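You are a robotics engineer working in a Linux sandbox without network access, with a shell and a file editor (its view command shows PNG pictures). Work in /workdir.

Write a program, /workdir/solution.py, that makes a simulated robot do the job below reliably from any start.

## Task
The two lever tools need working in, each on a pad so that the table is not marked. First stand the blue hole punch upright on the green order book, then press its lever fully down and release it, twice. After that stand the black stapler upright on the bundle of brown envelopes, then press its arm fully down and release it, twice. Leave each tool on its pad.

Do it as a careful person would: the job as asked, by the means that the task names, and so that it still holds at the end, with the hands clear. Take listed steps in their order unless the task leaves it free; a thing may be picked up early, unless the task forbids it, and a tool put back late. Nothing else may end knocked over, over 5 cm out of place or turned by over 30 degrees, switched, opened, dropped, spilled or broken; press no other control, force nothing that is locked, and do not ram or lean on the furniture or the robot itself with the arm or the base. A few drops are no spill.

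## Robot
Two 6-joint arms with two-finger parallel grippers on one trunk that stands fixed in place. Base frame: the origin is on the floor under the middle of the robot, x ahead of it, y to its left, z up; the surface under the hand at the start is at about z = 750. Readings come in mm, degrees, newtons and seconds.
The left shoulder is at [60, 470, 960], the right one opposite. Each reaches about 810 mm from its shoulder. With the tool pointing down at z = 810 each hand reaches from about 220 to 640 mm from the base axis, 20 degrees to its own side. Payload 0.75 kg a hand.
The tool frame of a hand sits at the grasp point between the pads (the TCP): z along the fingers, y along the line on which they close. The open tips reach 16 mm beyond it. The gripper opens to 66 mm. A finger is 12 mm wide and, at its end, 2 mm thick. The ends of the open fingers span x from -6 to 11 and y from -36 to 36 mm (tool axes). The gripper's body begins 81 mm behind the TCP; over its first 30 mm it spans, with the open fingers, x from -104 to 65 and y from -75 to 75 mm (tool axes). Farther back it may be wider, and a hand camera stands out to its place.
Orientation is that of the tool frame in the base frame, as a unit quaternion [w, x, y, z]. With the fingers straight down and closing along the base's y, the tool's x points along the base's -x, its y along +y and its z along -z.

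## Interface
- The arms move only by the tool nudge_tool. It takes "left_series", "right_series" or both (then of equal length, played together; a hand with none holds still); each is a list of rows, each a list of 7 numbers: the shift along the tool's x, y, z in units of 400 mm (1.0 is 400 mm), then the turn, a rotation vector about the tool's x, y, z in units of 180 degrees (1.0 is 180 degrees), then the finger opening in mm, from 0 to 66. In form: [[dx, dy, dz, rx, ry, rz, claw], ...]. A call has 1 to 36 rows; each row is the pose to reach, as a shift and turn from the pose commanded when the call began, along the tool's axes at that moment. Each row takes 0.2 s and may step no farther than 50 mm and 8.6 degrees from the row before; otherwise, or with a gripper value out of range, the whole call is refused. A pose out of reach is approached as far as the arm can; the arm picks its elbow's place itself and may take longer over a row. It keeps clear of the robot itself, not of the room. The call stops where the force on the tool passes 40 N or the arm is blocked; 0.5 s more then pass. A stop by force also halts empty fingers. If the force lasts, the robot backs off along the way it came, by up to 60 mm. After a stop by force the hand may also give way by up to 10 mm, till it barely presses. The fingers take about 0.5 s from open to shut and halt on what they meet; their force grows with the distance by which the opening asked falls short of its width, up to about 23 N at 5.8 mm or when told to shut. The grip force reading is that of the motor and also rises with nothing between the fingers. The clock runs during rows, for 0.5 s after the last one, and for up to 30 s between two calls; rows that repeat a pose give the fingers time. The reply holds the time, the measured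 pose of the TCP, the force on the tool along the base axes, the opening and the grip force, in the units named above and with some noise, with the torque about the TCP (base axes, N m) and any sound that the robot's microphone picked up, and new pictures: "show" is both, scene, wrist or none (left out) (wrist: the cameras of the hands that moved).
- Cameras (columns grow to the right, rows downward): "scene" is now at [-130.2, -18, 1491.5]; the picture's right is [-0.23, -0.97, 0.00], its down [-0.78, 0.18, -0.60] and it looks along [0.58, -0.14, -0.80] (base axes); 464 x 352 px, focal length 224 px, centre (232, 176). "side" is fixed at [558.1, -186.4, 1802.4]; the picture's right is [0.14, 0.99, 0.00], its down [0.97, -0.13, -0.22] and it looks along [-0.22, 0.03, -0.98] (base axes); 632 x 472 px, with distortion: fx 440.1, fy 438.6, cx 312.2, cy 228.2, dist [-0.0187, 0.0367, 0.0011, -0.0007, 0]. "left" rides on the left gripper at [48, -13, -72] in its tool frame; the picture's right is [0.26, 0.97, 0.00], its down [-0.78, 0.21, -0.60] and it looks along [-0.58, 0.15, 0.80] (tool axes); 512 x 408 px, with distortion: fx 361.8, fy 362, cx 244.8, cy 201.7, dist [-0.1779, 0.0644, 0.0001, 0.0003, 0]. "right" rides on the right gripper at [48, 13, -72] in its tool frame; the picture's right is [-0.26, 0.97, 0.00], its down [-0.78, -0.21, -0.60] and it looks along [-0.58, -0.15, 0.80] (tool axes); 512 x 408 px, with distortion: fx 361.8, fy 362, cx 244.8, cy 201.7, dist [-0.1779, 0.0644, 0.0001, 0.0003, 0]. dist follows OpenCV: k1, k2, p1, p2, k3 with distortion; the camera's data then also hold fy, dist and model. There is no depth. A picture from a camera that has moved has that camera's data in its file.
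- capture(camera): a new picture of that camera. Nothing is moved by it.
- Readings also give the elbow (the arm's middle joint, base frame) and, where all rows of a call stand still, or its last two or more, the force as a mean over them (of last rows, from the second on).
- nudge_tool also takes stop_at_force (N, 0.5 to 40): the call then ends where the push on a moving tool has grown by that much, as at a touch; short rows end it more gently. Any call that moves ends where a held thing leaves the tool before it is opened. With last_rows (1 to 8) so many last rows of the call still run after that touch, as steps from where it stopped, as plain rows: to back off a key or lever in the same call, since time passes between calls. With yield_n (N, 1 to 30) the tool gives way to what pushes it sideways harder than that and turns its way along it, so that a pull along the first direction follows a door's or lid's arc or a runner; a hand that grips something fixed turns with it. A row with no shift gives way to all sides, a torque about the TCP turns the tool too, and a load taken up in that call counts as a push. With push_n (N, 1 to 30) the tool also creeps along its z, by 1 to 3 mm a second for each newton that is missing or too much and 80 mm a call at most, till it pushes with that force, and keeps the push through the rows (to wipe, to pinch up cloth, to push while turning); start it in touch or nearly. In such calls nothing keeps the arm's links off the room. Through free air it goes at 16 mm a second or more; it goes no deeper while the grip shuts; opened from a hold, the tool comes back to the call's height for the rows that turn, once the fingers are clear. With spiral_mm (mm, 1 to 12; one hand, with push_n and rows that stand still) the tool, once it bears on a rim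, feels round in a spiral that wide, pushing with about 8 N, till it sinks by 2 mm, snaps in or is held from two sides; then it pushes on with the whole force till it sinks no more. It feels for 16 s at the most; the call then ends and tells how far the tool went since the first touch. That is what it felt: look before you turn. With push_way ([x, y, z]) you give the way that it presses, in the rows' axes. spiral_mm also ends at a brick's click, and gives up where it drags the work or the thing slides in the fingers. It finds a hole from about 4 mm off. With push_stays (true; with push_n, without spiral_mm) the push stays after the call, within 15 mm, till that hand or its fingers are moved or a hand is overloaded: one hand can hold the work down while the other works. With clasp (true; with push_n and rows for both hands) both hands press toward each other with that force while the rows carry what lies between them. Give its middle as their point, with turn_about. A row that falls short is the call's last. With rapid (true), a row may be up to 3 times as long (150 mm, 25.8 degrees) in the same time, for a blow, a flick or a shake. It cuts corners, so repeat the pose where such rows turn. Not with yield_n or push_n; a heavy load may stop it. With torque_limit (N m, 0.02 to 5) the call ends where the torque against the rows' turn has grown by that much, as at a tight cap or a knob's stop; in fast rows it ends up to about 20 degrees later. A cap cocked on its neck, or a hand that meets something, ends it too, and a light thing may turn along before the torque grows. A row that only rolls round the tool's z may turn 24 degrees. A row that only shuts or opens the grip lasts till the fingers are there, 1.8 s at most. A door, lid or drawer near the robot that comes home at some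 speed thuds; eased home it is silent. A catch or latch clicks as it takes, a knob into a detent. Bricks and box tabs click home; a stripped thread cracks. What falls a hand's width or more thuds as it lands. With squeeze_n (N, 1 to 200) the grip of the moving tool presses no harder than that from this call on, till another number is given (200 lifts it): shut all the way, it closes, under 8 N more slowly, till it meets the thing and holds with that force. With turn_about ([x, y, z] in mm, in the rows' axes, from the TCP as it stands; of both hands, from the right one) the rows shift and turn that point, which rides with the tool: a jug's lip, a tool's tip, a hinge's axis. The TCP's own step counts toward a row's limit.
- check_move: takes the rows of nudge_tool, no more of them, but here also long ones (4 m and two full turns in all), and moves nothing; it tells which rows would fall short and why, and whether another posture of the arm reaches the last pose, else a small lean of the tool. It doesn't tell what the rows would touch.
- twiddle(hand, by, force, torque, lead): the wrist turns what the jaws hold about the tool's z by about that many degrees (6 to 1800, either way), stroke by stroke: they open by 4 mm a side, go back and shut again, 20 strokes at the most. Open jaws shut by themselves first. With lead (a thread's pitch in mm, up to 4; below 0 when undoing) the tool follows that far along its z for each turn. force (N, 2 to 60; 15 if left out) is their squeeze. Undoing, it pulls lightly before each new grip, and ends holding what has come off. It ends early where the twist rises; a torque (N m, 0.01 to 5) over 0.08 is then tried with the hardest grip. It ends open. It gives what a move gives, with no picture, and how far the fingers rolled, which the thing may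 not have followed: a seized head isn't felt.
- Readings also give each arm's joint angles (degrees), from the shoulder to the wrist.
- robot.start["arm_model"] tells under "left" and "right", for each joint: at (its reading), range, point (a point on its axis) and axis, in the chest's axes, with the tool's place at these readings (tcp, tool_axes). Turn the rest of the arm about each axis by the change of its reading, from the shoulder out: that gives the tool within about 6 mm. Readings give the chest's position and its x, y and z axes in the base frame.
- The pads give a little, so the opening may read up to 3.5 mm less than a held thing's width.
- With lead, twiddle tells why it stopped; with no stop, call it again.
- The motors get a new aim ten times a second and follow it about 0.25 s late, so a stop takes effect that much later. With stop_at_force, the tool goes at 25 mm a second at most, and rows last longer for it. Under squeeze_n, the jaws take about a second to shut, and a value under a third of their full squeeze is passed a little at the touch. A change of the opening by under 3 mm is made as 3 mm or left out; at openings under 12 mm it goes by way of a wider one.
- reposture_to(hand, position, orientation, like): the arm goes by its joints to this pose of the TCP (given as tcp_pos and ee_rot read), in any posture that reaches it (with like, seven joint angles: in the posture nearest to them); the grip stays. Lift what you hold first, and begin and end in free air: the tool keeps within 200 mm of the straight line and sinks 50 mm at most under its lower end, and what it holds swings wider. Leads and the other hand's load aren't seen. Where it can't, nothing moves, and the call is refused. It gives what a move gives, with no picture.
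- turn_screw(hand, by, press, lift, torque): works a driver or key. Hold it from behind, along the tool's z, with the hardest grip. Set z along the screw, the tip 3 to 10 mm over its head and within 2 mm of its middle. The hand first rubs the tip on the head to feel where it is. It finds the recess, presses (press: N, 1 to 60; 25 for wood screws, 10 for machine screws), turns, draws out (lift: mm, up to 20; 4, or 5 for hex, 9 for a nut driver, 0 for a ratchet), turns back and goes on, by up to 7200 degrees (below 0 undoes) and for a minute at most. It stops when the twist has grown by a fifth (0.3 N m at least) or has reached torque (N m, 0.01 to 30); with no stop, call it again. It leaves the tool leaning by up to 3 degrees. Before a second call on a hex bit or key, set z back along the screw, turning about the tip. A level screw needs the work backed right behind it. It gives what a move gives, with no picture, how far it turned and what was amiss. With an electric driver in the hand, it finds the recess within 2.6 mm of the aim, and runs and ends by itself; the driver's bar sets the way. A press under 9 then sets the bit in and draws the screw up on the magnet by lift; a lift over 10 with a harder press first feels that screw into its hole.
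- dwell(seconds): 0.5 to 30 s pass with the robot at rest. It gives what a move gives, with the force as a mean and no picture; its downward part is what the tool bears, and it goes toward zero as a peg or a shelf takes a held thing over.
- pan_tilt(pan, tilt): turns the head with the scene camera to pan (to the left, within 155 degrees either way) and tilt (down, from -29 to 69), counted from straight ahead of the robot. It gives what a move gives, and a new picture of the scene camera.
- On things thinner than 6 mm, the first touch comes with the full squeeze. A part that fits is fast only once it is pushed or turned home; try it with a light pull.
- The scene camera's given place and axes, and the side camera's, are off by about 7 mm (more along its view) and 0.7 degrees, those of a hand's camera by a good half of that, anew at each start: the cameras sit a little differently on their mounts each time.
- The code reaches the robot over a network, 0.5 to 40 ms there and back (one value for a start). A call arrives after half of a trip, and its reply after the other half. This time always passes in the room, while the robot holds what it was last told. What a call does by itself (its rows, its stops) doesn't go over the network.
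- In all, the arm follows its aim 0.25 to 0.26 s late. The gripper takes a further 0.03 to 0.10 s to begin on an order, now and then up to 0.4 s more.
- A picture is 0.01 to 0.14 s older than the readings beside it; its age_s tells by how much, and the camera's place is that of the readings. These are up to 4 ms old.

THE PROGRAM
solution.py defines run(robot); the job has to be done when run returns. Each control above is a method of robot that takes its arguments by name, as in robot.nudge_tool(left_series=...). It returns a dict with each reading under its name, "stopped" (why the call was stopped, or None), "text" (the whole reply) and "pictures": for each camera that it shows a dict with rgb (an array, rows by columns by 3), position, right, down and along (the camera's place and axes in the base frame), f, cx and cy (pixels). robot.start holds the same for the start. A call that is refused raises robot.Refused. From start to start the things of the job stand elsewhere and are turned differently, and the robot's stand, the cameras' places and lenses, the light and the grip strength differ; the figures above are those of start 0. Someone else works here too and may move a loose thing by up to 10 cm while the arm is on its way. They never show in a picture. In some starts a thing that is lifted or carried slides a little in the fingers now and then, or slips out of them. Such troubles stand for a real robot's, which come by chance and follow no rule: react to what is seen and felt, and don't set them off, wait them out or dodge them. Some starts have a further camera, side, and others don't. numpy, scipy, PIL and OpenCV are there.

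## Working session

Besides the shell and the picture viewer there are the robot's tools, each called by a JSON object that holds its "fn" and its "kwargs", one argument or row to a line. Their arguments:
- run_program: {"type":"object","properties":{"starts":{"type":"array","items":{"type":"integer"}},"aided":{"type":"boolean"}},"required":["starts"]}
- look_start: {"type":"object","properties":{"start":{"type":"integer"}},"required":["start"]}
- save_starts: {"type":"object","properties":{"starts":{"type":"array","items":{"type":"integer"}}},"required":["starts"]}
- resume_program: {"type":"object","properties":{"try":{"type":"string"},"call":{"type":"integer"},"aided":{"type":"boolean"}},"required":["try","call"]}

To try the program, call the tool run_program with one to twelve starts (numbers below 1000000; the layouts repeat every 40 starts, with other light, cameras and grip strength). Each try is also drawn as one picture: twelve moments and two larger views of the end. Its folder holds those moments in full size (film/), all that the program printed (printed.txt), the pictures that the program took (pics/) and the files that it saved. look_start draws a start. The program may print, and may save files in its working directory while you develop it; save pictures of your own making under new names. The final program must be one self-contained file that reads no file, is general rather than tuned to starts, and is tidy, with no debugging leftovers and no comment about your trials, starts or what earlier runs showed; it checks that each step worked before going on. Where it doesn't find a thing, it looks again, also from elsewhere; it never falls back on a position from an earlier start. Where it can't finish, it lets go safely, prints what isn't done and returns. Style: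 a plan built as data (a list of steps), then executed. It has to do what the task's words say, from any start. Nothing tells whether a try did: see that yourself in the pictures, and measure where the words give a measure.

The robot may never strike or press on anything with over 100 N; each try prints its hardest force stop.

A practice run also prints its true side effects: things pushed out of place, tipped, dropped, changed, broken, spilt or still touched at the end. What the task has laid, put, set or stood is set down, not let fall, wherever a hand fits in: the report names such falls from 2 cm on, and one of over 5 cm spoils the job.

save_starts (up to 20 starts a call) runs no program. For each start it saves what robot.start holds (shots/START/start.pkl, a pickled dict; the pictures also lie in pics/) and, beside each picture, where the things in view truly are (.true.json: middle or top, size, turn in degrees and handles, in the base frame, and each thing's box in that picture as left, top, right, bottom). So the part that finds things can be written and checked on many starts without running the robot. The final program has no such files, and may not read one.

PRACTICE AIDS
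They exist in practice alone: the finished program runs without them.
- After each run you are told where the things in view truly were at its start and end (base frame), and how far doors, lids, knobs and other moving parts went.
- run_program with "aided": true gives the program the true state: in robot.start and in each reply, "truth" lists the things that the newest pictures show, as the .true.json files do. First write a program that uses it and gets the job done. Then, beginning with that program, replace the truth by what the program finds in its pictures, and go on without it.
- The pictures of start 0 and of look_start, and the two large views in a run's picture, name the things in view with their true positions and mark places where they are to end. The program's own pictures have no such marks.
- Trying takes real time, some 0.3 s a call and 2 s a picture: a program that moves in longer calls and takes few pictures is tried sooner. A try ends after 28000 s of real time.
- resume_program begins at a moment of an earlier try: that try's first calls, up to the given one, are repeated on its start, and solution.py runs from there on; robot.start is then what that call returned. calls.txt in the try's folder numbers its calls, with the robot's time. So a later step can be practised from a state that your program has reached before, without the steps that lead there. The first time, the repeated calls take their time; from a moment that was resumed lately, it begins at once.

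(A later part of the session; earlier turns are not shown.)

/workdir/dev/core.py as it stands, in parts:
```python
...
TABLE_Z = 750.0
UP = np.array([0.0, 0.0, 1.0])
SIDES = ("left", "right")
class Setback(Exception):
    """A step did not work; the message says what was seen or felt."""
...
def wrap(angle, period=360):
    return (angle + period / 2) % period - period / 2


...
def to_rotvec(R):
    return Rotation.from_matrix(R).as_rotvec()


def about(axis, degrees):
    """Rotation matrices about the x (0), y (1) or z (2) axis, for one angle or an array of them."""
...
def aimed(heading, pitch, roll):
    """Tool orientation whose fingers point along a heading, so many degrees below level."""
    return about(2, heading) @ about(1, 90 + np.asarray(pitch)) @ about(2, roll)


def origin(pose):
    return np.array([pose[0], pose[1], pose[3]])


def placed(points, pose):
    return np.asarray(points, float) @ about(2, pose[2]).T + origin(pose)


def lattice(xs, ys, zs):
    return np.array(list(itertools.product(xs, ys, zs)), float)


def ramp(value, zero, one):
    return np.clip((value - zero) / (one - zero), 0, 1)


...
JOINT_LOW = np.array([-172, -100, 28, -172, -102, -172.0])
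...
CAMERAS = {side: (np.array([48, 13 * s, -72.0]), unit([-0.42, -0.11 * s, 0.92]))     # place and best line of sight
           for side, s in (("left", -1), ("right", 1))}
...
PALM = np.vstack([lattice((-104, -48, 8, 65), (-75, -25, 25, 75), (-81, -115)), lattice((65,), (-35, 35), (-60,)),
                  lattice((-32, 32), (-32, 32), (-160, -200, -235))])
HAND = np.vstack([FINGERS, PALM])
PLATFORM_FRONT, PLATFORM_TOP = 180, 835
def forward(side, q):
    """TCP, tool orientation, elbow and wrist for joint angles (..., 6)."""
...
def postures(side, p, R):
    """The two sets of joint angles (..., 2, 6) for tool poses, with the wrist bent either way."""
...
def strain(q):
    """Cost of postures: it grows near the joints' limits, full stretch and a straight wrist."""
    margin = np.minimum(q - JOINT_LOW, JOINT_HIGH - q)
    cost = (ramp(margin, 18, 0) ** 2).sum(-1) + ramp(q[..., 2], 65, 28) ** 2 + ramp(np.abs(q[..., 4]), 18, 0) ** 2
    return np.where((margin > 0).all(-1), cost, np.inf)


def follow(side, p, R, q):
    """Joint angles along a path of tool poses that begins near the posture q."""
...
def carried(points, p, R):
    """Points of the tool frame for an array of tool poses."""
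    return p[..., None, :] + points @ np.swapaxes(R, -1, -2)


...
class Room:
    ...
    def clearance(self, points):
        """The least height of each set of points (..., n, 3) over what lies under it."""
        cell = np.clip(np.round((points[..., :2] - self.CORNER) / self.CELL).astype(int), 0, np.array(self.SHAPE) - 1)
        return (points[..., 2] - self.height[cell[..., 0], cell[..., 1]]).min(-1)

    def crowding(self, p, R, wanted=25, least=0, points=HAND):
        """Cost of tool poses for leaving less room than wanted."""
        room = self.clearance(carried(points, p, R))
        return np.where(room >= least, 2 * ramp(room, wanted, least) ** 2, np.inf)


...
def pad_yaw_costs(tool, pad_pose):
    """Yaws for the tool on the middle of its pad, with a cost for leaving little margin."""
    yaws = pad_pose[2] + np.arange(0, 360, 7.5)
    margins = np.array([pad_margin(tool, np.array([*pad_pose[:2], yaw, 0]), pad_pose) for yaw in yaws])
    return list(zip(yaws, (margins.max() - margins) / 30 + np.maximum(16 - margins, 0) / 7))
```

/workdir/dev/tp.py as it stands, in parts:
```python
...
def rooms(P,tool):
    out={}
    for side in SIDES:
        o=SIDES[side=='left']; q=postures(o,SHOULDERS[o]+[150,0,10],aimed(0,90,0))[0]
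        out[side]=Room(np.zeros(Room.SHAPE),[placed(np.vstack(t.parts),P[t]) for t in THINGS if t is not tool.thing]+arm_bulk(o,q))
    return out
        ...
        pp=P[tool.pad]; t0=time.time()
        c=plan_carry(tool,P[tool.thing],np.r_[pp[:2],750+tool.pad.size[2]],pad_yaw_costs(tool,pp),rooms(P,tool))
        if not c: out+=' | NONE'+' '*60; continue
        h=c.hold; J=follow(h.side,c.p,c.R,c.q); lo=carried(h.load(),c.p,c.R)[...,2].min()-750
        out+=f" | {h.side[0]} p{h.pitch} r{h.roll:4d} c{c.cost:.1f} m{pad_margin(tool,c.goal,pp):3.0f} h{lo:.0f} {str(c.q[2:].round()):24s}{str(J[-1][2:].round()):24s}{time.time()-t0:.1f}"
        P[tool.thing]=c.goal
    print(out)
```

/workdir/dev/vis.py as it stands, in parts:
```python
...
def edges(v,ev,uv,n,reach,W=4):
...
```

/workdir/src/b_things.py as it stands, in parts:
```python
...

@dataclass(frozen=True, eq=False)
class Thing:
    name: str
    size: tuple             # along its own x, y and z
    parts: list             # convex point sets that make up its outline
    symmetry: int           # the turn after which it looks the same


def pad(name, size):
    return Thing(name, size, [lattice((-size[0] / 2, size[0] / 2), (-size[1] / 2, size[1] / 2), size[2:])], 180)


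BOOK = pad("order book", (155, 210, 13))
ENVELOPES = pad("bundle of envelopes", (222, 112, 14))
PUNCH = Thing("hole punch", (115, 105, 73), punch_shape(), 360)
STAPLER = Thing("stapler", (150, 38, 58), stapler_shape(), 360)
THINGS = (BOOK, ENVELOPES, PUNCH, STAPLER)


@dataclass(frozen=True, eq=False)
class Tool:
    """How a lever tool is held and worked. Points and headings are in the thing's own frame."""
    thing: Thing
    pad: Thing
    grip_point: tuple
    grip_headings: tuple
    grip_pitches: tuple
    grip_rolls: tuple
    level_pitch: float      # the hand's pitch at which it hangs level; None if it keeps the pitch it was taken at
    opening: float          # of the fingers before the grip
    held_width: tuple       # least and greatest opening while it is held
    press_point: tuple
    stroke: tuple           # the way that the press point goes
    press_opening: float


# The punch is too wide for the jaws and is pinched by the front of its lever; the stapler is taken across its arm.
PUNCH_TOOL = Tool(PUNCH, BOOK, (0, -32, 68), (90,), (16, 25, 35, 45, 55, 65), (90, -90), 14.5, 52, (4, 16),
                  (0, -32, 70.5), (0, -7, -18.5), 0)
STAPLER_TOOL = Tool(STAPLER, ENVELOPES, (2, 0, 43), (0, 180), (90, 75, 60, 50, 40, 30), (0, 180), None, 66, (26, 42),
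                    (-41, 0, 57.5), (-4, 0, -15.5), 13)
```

View /workdir/dev/m1.png

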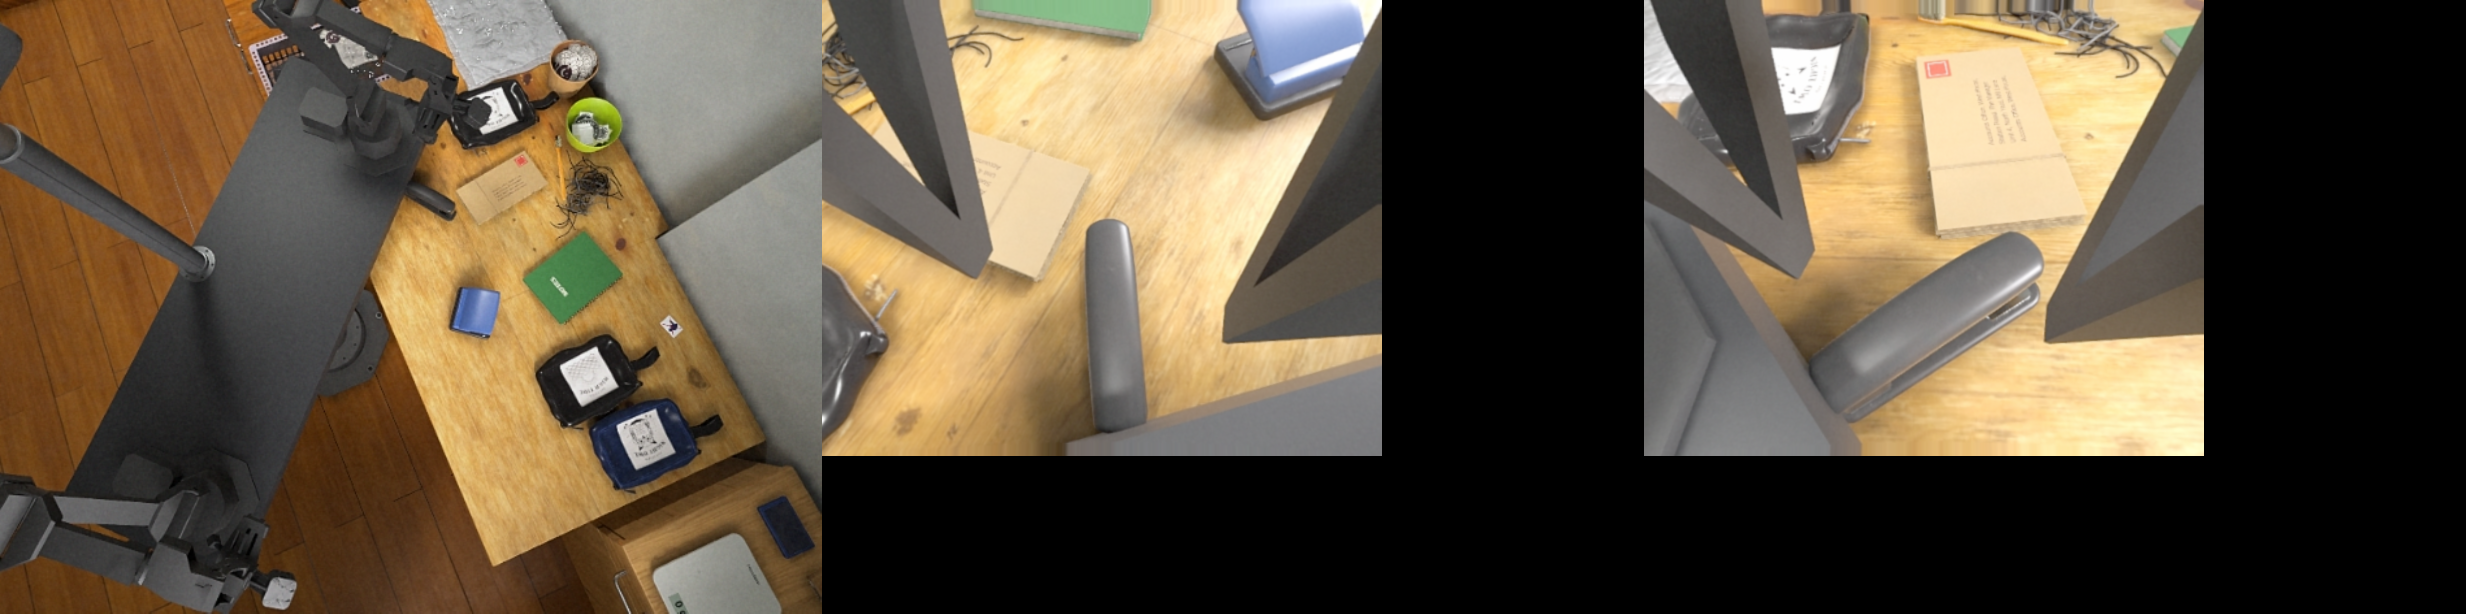

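```bash
cd /workdir/src; python - <<'E'
s=open('b_things.py').read()
s=s[:s.index('@dataclass(frozen=True, eq=False)\nclass Tool')]
s+='''@dataclass(frozen=True, eq=False)
class Grip:
    """A pose of the hand on a thing, in the thing's own frame."""
    point: tuple
    heading: float
    pitch: float
    roll: float
    level_pitch: float      # the hand's pitch at which the thing hangs level
    cost: float

    def on(self, pose, pitch=None):
        return placed(self.point, pose), aimed(pose[2] + self.heading, self.pitch if pitch is None else pitch, self.roll)


def punch_grips():
    """The punch is too wide for the jaws, so the front of its lever is pinched, head-on or at a corner.

    Taken steeply, the lever swings flat between the pads as it is lifted.
    """
    grips = []
    for slant, roll in itertools.product((0, -38, 38), (90, -90)):
        R = about(0, -14.5) @ aimed(90 + slant, 0, roll)
        heading, level = math.degrees(math.atan2(R[1, 2], R[0, 2])), -math.degrees(math.asin(R[2, 2]))
        twist = math.degrees(to_rotvec(aimed(heading, level, 0).T @ R)[2])
        point = (40 * math.tan(math.radians(slant)), -32, 68)
        grips += [Grip(point, heading, level + extra, twist, level, extra / 60 + 1.2 * bool(slant))
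                  for extra in (2, 10, 20, 30, 40, 50)]
    return grips


def stapler_grips():
    """The stapler is taken across its arm, with the hand upright or leaning along it."""
    return [Grip((2, 0, 43), heading, pitch, roll, pitch, (90 - pitch) / 80 + roll / 900)
            for heading in (0, 180) for pitch in (90, 75, 60, 50, 40, 30) for roll in (0, 180)]


@dataclass(frozen=True, eq=False)
class Tool:
    """How a lever tool is held and worked. Points are in the thing's own frame."""
    thing: Thing
    pad: Thing
    grips: list
    landing_tilts: tuple    # by how much it may lean as it is set down
    opening: float          # of the fingers before the grip
    held_width: tuple       # least and greatest opening while it is held
    press_point: tuple
    stroke: tuple           # the way that the press point goes
    press_opening: float


PUNCH_TOOL = Tool(PUNCH, BOOK, punch_grips(), (0, 7, 14), 54, (4, 16), (0, -32, 70.5), (0, -7, -18.5), 0)
STAPLER_TOOL = Tool(STAPLER, ENVELOPES, stapler_grips(), (0,), 66, (26, 42), (-41, 0, 57.5), (-4, 0, -15.5), 13)
TOOLS = (PUNCH_TOOL, STAPLER_TOOL)

'''
open('b_things.py','w').write(s)
E
cat > e_plan.py <<'E'

# ---------------------------------------------------------------- planning

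HOVER = 22          # of a carried tool over its pad
RUN_UP = 65         # from which the fingers go straight onto a tool


@dataclass
class Hold:
    tool: Tool
    side: str
    grip: Grip

    def load(self):
        """Points that enclose the hanging thing, in the tool frame."""
        x, y, z = self.tool.thing.size
        box = lattice(np.linspace(-x / 2, x / 2, 4), np.linspace(-y / 2, y / 2, 3), (0, z / 2))
        return (box - self.grip.point) @ aimed(self.grip.heading, self.grip.level_pitch, self.grip.roll)


@dataclass
class Carry:
    hold: Hold
    q: np.ndarray           # the posture at the grip
    p: np.ndarray           # the path of the TCP, from over the grip to over the goal
    R: np.ndarray
    end: np.ndarray         # x, y, heading and pitch of the hand at the end of the path
    goal: np.ndarray        # the pose in which the thing is left
    cost: float


def pad_margin(tool, pose, pad_pose):
    """How far the tool's foot keeps inside the pad's edges."""
    foot = (placed(tool.thing.parts[0], pose) - origin(pad_pose)) @ about(2, pad_pose[2])
    return (np.array(tool.pad.size[:2]) / 2 - np.abs(foot[:, :2]).max(0)).min()


def pad_goals(tool, pad_pose):
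    """Poses for the tool on the middle of its pad, each with a cost for leaving little margin."""
    poses = [pad_pose + [0, 0, turn, tool.pad.size[2]] for turn in np.arange(0, 360, 7.5)]
    margins = np.array([pad_margin(tool, pose, pad_pose) for pose in poses])
    return list(zip((margins.max() - margins) / 30 + np.maximum(16 - margins, 0) / 7, poses))


def landings(hold, room, goals):
    """The ways to set the held tool down at one of the goals: (cost, pose of the thing, pitch of the hand)."""
    options = [(cost + tilt / 14, pose, hold.grip.level_pitch + tilt)
               for cost, pose in goals for tilt in hold.tool.landing_tilts]
    p, R = map(np.array, zip(*(hold.grip.on(pose, pitch) for _, pose, pitch in options)))
    extra = strain(postures(hold.side, p, R)).min(-1) + room.crowding(p, R, 22, 8, PALM)
    return sorted(((cost + more, pose, pitch) for (cost, pose, pitch), more in zip(options, extra) if more < np.inf),
                  key=lambda landing: landing[0])


def carry_path(hold, start, end, floor, bow, lead):
    """Tool poses from start to end (x, y, heading, pitch), with the load's lowest point at the floor height.

    The path bows sideways by bow; a lead over 1 puts the change of pitch off till late.
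    """
    change = end - start
    s = np.linspace(0, 1, 2 + int(max(np.hypot(*change[:2]) / 14, abs(change[2]) / 4, abs(change[3]) / 2, 2)))
    aside = np.array([-change[1], change[0]]) / max(np.hypot(*change[:2]), 1)
    xy = start[:2] + np.outer(s, change[:2]) + np.outer(np.sin(np.pi * s), bow * aside)
    R = aimed(start[2] + s * change[2], start[3] + s ** lead * change[3], hold.grip.roll)
    return np.c_[xy, floor - (R[:, 2] @ hold.load().T).min(1)], R


def best_carry(hold, q, start, landing, room, bound=np.inf):
    """The best path for a held tool from start (x, y, heading, pitch) to a landing, if one costs under the bound."""
    base, goal, pitch = landing
    best = None
    floor = TABLE_Z + hold.tool.pad.size[2] + HOVER
    turn = wrap(goal[2] + hold.grip.heading - start[2])
    bulk = np.vstack([HAND, hold.load()])
    variants = itertools.product((0, 30, 65), (0, 70, -70), (turn, turn - math.copysign(360, turn)), (0.8, 2))
    for rise, bow, by, lead in variants:
        cost = base + rise / 25 + abs(bow) / 150 + abs(by) / 200 + lead / 20
        if cost >= bound or abs(by) > 270 or (lead > 1 and pitch == start[3]):
            continue
        end = np.r_[hold.grip.on(goal)[0][:2], start[2] + by, pitch]
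        p, R = carry_path(hold, start, end, floor + rise, bow, lead)
        joints = follow(hold.side, p, R, q)
        steps = np.abs(np.diff(joints, axis=0, prepend=[q])).max(1)
        if steps[0] > 45 or steps[1:].max() > 20:
            continue
        cost += 0.5 * strain(joints).max() + room.crowding(p, R, 18, -4, bulk).max()
        if cost < bound:
            best, bound = Carry(hold, q, p, R, end, goal, cost), cost
    return best


def cheapest_carry(options, rooms):
    """The best carry among options (hold, posture, start, landing), or None."""
    best = None
    for hold, q, start, landing in sorted(options, key=lambda option: option[3][0])[:400]:
        best = best_carry(hold, q, start, landing, rooms[hold.side], best.cost if best else np.inf) or best
    return best


def draw_out(thing, pose):
    """How far forward a thing has to go before it can be lifted past the robot's platform."""
    return max(0.0, PLATFORM_FRONT + 28 - placed(thing.parts[0], pose)[:, 0].min())


def plan_carry(tool, pose, goals, rooms, favourite=None):
    """The best way to take the tool from its pose to one of the goals, or None."""
    options = []
    for side, grip in itertools.product(SIDES, tool.grips):
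        hold = Hold(tool, side, grip)
        p, R = grip.on(pose)
        way = p - np.outer(np.linspace(0, RUN_UP, 4), R[:, 2])
        turned = np.broadcast_to(R, (len(way), 3, 3))
        cost = grip.cost + rooms[side].crowding(way, turned, 25, 8, PALM).max() + (favourite not in (None, hold))
        start = np.r_[p[0] + draw_out(tool.thing, pose), p[1], pose[2] + grip.heading, grip.pitch]
        ends = None
        for q in postures(side, p, R):
            joints = follow(side, way, turned, q)
            grip_cost = cost + strain(joints).max()
            if grip_cost < np.inf and np.abs(np.diff(joints, axis=0)).max() < 30:
                ends = landings(hold, rooms[side], goals) if ends is None else ends
                options += [(hold, q, start, (grip_cost + more, goal, pitch)) for more, goal, pitch in ends]
    return cheapest_carry(options, rooms)


def plan_stopover(tool, poses, rooms):
    """A carry to a free place on the table from which the pad is well reached, with the cost of both legs."""
    here, goals = poses[tool.thing], pad_goals(tool, poses[tool.pad])
    places = [here[:2]] + [here[:2] + share * (poses[other][:2] - here[:2])
                           for other in THINGS if other is not tool.thing for share in (0.3, 0.55)]
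    x, y, _ = tool.thing.size
    foot = lattice(np.linspace(-x / 2 - 10, x / 2 + 10, 7), np.linspace(-y / 2 - 20, y / 2 + 20, 5), (1,))
    stops = []
    for place, yaw in itertools.product(places, range(0, 360 // len({g.heading % 180 for g in tool.grips}), 45)):
        stop = np.r_[place, yaw, TABLE_Z]
        if rooms["left"].clearance(placed(foot, stop)) > 0:
            onward = plan_carry(tool, stop, goals, rooms)
            stops += [(onward.cost + 1.5, stop)] if onward else []
    return plan_carry(tool, here, stops, rooms) if stops else None


def cheapest_pose(side, p, R, cost, near):
    """Among tool poses with costs, the best for an arm that stands at the posture near: (p, R, posture)."""
    q = postures(side, p, R)
    total = cost[:, None] + strain(q) + np.abs(q - near).max(-1) / 150
    i, j = np.unravel_index(total.argmin(), total.shape)
    if total[i, j] == np.inf:
        raise Setback("the %s hand can't get there" % side)
    return p[i], R[i], q[i, j]


def plan_look(side, room, target, distance, near, across=None, avoid=None):
    """A pose from which the hand's camera looks down on the target.

    With across, the view should cross that heading; with avoid, it should differ from that line of sight.
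    """
    heading, pitch, roll, stretch = np.array(list(itertools.product(
        range(0, 360, 15), range(30, 115, 10), (0, 90, 180, -90), (1, 0.85, 1.2)))).T
    R = aimed(heading, pitch, roll)
    eye, sight = CAMERAS[side]
    line = R @ sight
    p = target - R @ eye - line * (distance * stretch)[:, None]
    elevation = -np.degrees(np.arcsin(line[:, 2]))
    cost = room.crowding(p, R, 45, 25) + 2 * np.abs(stretch - 1) + (np.maximum(52 - elevation, 0) / 18) ** 2
    ray = target - line[:, None] * (distance * stretch)[:, None, None] * np.linspace(0.4, 1, 6)[:, None]
    cost[room.clearance(ray) < 15] = np.inf
    if across is not None:
        cost += 3 * ramp(np.abs(line @ about(2, across)[:, 1]), 0.5, 0)
    if avoid is not None:
        cost += 4 * ramp(line @ avoid, 0.75, 1)
    return cheapest_pose(side, p, R, cost, near)


def plan_press(tool, pose, side, room, near):
    """The hand's pose with its fingertips on the lever."""
    turn, pitch = np.array(list(itertools.product(range(0, 360, 10), (90, 80, 70, 60, 50, 42)))).T
    R = aimed(pose[2] + turn, pitch, 0)
    p = placed(tool.press_point, pose) - R @ np.array([0, 0, 16.0]) - R[..., 0] * 5 * (pitch < 85)[:, None]
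    cost = (90 - pitch) / 50 + room.crowding(p - 25 * UP, R, 25, 8, PALM)
    for height in (40, -45):
        cost = cost + strain(postures(side, p + height * UP, R)).min(-1)
    if tool.press_opening:
        cost = cost + 2.5 * np.sin(np.radians(turn)) ** 2       # the fingertips straddle a narrow arm
    return cheapest_pose(side, p, R, cost, near)


def plan_travel(side, room, start, goal):
    """Postures that take an empty hand from start to goal, raising the shoulder as far as the room needs."""
    def room_along(a, b):
        p, R, _, _ = forward(side, np.linspace(a, b, 25))
        return room.clearance(carried(HAND, p, R)).min()

    def raised(q):
        least = min(room_along(q, q) - 3, 15)
        return [up for up in (q - [0, by, 0, 0, 0, 0] for by in (0, 6, 13, 22, 35))
                if up[1] > min(JOINT_LOW[1], q[1] - 1) and room_along(q, up) >= least]

    routes = [(start[1] - a[1] + goal[1] - b[1], [a, b]) for a in raised(start) for b in raised(goal)]
    routes += [(cost + 100, [a, np.r_[(a[0] + b[0]) / 2, -10, 85, (a[3:] + b[3:]) / 2], b]) for cost, (a, b) in routes]
    for _, route in sorted(routes, key=lambda r: r[0]):
        if all(room_along(a, b) >= 30 for a, b in zip(route, route[1:])):
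            return route + [goal]
    raise Setback("the %s arm finds no free way" % side)

E
cat a_geo.py b_things.py c_vision.py d_arm.py e_plan.py > ../dev/core.py; cd ../dev; python - <<'E'
s=open('tp.py').read()
s=s.replace("c=plan_carry(tool,P[tool.thing],np.r_[pp[:2],750+tool.pad.size[2]],pad_yaw_costs(tool,pp),rooms(P,tool))","""Rm=rooms(P,tool); c=plan_carry(tool,P[tool.thing],pad_goals(tool,pp),Rm)
        if not c or c.cost>3.3:
            c2=plan_stopover(tool,P,Rm)
            if c2 and (not c or c2.cost<c.cost): print('   stopover',tool.thing.name,c and round(c.cost,1),round(c2.cost,1),c2.hold.side,P[tool.thing],c2.goal); P[tool.thing]=c2.goal; c=plan_carry(tool,P[tool.thing],pad_goals(tool,pp),Rm)""")
s=s.replace("p{h.pitch} r{h.roll:4d}","p{h.grip.pitch:.0f} h{h.grip.heading:3.0f} r{h.grip.roll:4.0f}").replace(" {str(c.q[2:].round()):24s}{str(J[-1][2:].round()):24s}"," {c.q[2]:3.0f} {J[-1][2]:3.0f} e{c.end[3]:.0f} ")
s=s.replace("        P[tool.thing]=c.goal\n    print","""        P[tool.thing]=c.goal
        try:
            p,R,q=plan_press(tool,c.goal,h.side,Rm[h.side],J[-1]); out+=f" P{-math.degrees(math.asin(R[2,2])):.0f} {wrap(math.degrees(math.atan2(R[1,1],R[0,1]))-90-c.goal[2],180):3.0f} {q[2]:.0f}"
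        except Setback as e: out+=' NOPRESS'
    print""")
open('tp.py','w').write(s)
E
python tp.py 0 0
```

```text
 0 | r p24 h 90 r  90 c0.8 m 20 h35 131 114 e14 0.2 P80 -70 70 | r p40 h180 r   0 c1.9 m 21 h36  99  58 e40 0.1 NOPRESS
 1 | r p54 h 90 r  90 c1.6 m 20 h35  80  87 e14 0.2 P70 -30 62 | l p40 h180 r   0 c2.6 m 14 h36  83  52 e40 0.1 P42  20 65
 2 | r p24 h 90 r  90 c0.6 m 25 h35 135  92 e14 0.3 P60 -60 74 | l p40 h  0 r   0 c2.4 m 14 h36 133  55 e40 0.1 P50  10 69
 3 | r p24 h 90 r  90 c0.7 m 20 h35 114  89 e14 0.2 P50 -80 73 | l p40 h180 r   0 c0.8 m 36 h36 137  85 e40 0.0 P42   0 72
 4 | r p24 h 90 r  90 c0.5 m 20 h35 107  93 e14 0.2 P90 -60 60 | l p90 h  0 r   0 c0.2 m 36 h36 115  56 e90 0.1 P90   0 60
 5 | r p24 h 90 r  90 c0.9 m 20 h35 129 106 e14 0.2 P70 -70 75 | r p40 h  0 r   0 c1.3 m 36 h36 120  56 e40 0.1 P50   0 65
 6 | r p24 h 90 r  90 c0.4 m 20 h35 150 107 e14 0.1 P90 -40 62 | l p75 h180 r   0 c3.1 m 36 h36  61  36 e75 0.1 P50   0 61
 7 | r p54 h 90 r  90 c1.6 m 20 h35  80  84 e14 0.1 P70  80 66 | l p40 h  0 r   0 c1.6 m 21 h36  99  59 e40 0.1 P60  10 63
 8 | r p64 h 90 r  90 c1.6 m 20 h35  61 103 e14 0.2 P90 -30 58 | l p40 h180 r   0 c2.9 m 21 h36  82  47 e40 0.1 P42 -30 46
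   stopover stapler 6.4 2.8 left [334. 187.  12. 750.] [403.3 112.   45.  750. ]
 9 | r p24 h 90 r  90 c0.8 m 20 h35  97  92 e14 0.1 P60 -80 66 | r p40 h  0 r   0 c1.1 m 36 h36  68  65 e40 1.8 P60   0 62
10 | r p24 h 90 r  90 c0.7 m 25 h35 105  92 e14 0.2 P90 -70 64 | l p30 h  0 r   0 c4.0 m 14 h36 130  54 e30 1.0 P42  10 70
11 | r p24 h 90 r  90 c0.6 m 20 h35 113  84 e14 0.2 P50  40 69 | l p40 h  0 r   0 c1.0 m 36 h36 126  76 e40 0.1 P60   0 73
12 | r p54 h 90 r  90 c1.6 m 19 h35  79  79 e14 0.2 P60 -30 66 | l p60 h180 r   0 c0.8 m 36 h36 126  67 e60 0.1 P50   0 65
13 | r p64 h 90 r  90 c1.1 m 20 h35 139 107 e14 0.1 P80 -60 66 | l p90 h  0 r   0 c0.4 m 36 h36 127  61 e90 0.1 P90   0 48
14 | r p64 h 90 r  90 c0.9 m 25 h35 144 115 e14 0.1 P90   0 80 | l p75 h180 r   0 c0.5 m 36 h36 135  54 e75 0.1 P70  10 57
15 | r p24 h 90 r  90 c0.8 m 25 h35 111  91 e14 0.2 P70 -50 66 | l p90 h  0 r   0 c0.4 m 36 h36 115  72 e90 0.1 P90   0 83
16 | r p24 h 90 r  90 c1.0 m 20 h35  90  93 e14 0.2 P80 -20 61 | l p50 h180 r   0 c2.5 m 29 h36 118  53 e50 0.0 P42 -10 48
17 | l p61 h129 r -81 c3.4 m 25 h35  67 106 e18 1.3 P70 -70 72 | l p90 h180 r   0 c0.7 m 36 h36 152 120 e90 0.0 P90   0 113
18 | r p64 h 90 r  90 c1.2 m 20 h35 106  86 e14 0.1 P60 -60 68 | l p50 h  0 r   0 c0.8 m 36 h36 112  66 e50 0.1 P70   0 60
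19 | r p64 h 90 r  90 c1.5 m 25 h35  67  94 e14 0.2 P80  70 64 | l p90 h180 r   0 c0.3 m 36 h36 131  59 e90 0.1 P70   0 70
20 | r p34 h 90 r  90 c1.1 m 19 h35 101  78 e14 0.2 P80  40 60 | l p50 h180 r   0 c0.9 m 36 h36 142  66 e50 0.1 P42   0 60
21 | r p44 h 90 r  90 c0.9 m 25 h35  79 102 e14 0.1 P90 -10 64 | l p40 h  0 r   0 c2.2 m 21 h36  92  51 e40 0.1 P50 -10 66
22 | r p24 h 90 r  90 c0.6 m 19 h35 139  79 e14 0.2 P60  80 64 | l p50 h  0 r   0 c1.1 m 29 h36 115  60 e50 0.1 P60   0 67
23 | r p54 h 90 r  90 c1.4 m 20 h35  91 127 e14 0.1 P90 -90 84 | l p50 h  0 r   0 c2.0 m 29 h36  67  50 e50 0.1 P60   0 58
24 | r p64 h 90 r  90 c1.2 m 25 h35 132  76 e14 0.1 P50 -60 69 | l p60 h180 r   0 c0.6 m 36 h36 122  60 e60 0.1 P50 -10 64
25 | r p54 h 90 r  90 c1.8 m 25 h35  84  73 e14 0.1 P60  70 67 | l p60 h  0 r   0 c0.4 m 36 h36 141  70 e60 0.1 P80   0 61
26 | r p64 h 90 r  90 c1.5 m 25 h35  82  94 e14 0.1 P90   0 70 | l p90 h180 r   0 c0.1 m 36 h36  95  75 e90 0.1 P90   0 61
27 | r p24 h 90 r  90 c0.9 m 19 h35 107  76 e14 0.2 P90 -80 63 | l p60 h180 r   0 c2.9 m 21 h36  69  43 e60 0.0 P42  20 65
28 | r p24 h 90 r  90 c0.7 m 20 h35 148 111 e14 0.1 P80 -70 65 | l p90 h  0 r   0 c0.3 m 36 h36 113  62 e90 0.1 P90   0 49
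29 | r p64 h 90 r  90 c1.4 m 20 h35 145  99 e14 0.1 P90 -70 72 | l p40 h180 r   0 c1.2 m 36 h36  91  63 e40 0.1 P42  10 51
30 | r p44 h 90 r -90 c1.1 m 25 h35  74 102 e14 0.1 P60 -40 72 | l p75 h  0 r   0 c0.6 m 36 h36 110  55 e75 0.1 P80   0 62
31 | r p44 h 90 r -90 c1.1 m 20 h35  83  81 e14 0.2 P50 -90 65 | l p50 h  0 r   0 c0.9 m 36 h36 121  62 e50 0.1 P60   0 69
32 | r p64 h 90 r -90 c2.3 m 15 h35  76  71 e14 0.4 P60  30 60 | l p75 h180 r   0 c0.8 m 36 h36 125  56 e75 0.1 P60   0 60
33 | r p34 h 90 r  90 c0.9 m 20 h35  77  79 e14 0.3 P70 -10 68 | l p40 h  0 r   0 c0.9 m 36 h36 120  66 e40 0.1 P60   0 63
34 | r p64 h 90 r  90 c1.3 m 25 h35 151  84 e14 0.2 P90 -70 62 | l p50 h180 r   0 c1.5 m 29 h36  89  52 e50 0.1 P42  10 51
35 | r p24 h 90 r  90 c0.5 m 25 h35 123  99 e14 0.3 P70 -90 63 | l p75 h180 r   0 c0.6 m 36 h36 143  63 e75 0.1 P60   0 66
36 | r p34 h 90 r -90 c0.6 m 25 h35  80  90 e14 0.3 P70 -70 62 | l p60 h180 r   0 c0.7 m 36 h36 111  67 e60 0.1 P50   0 64
37 | r p64 h 90 r  90 c1.6 m 20 h35  98 116 e14 0.2 P80  60 66 | r p40 h180 r   0 c3.4 m 21 h36  68  46 e40 1.9 NOPRESS
38 | r p24 h 90 r  90 c0.3 m 25 h35 138  89 e14 0.2 P80  80 64 | l p75 h180 r   0 c0.6 m 36 h36  68  70 e75 0.1 P70  -0 60
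39 | r p64 h 90 r  90 c1.0 m 25 h35 145  90 e14 0.2 P70  80 64 | l p50 h180 r   0 c1.6 m 29 h36  67  59 e50 0.1 P42 -10 59
```

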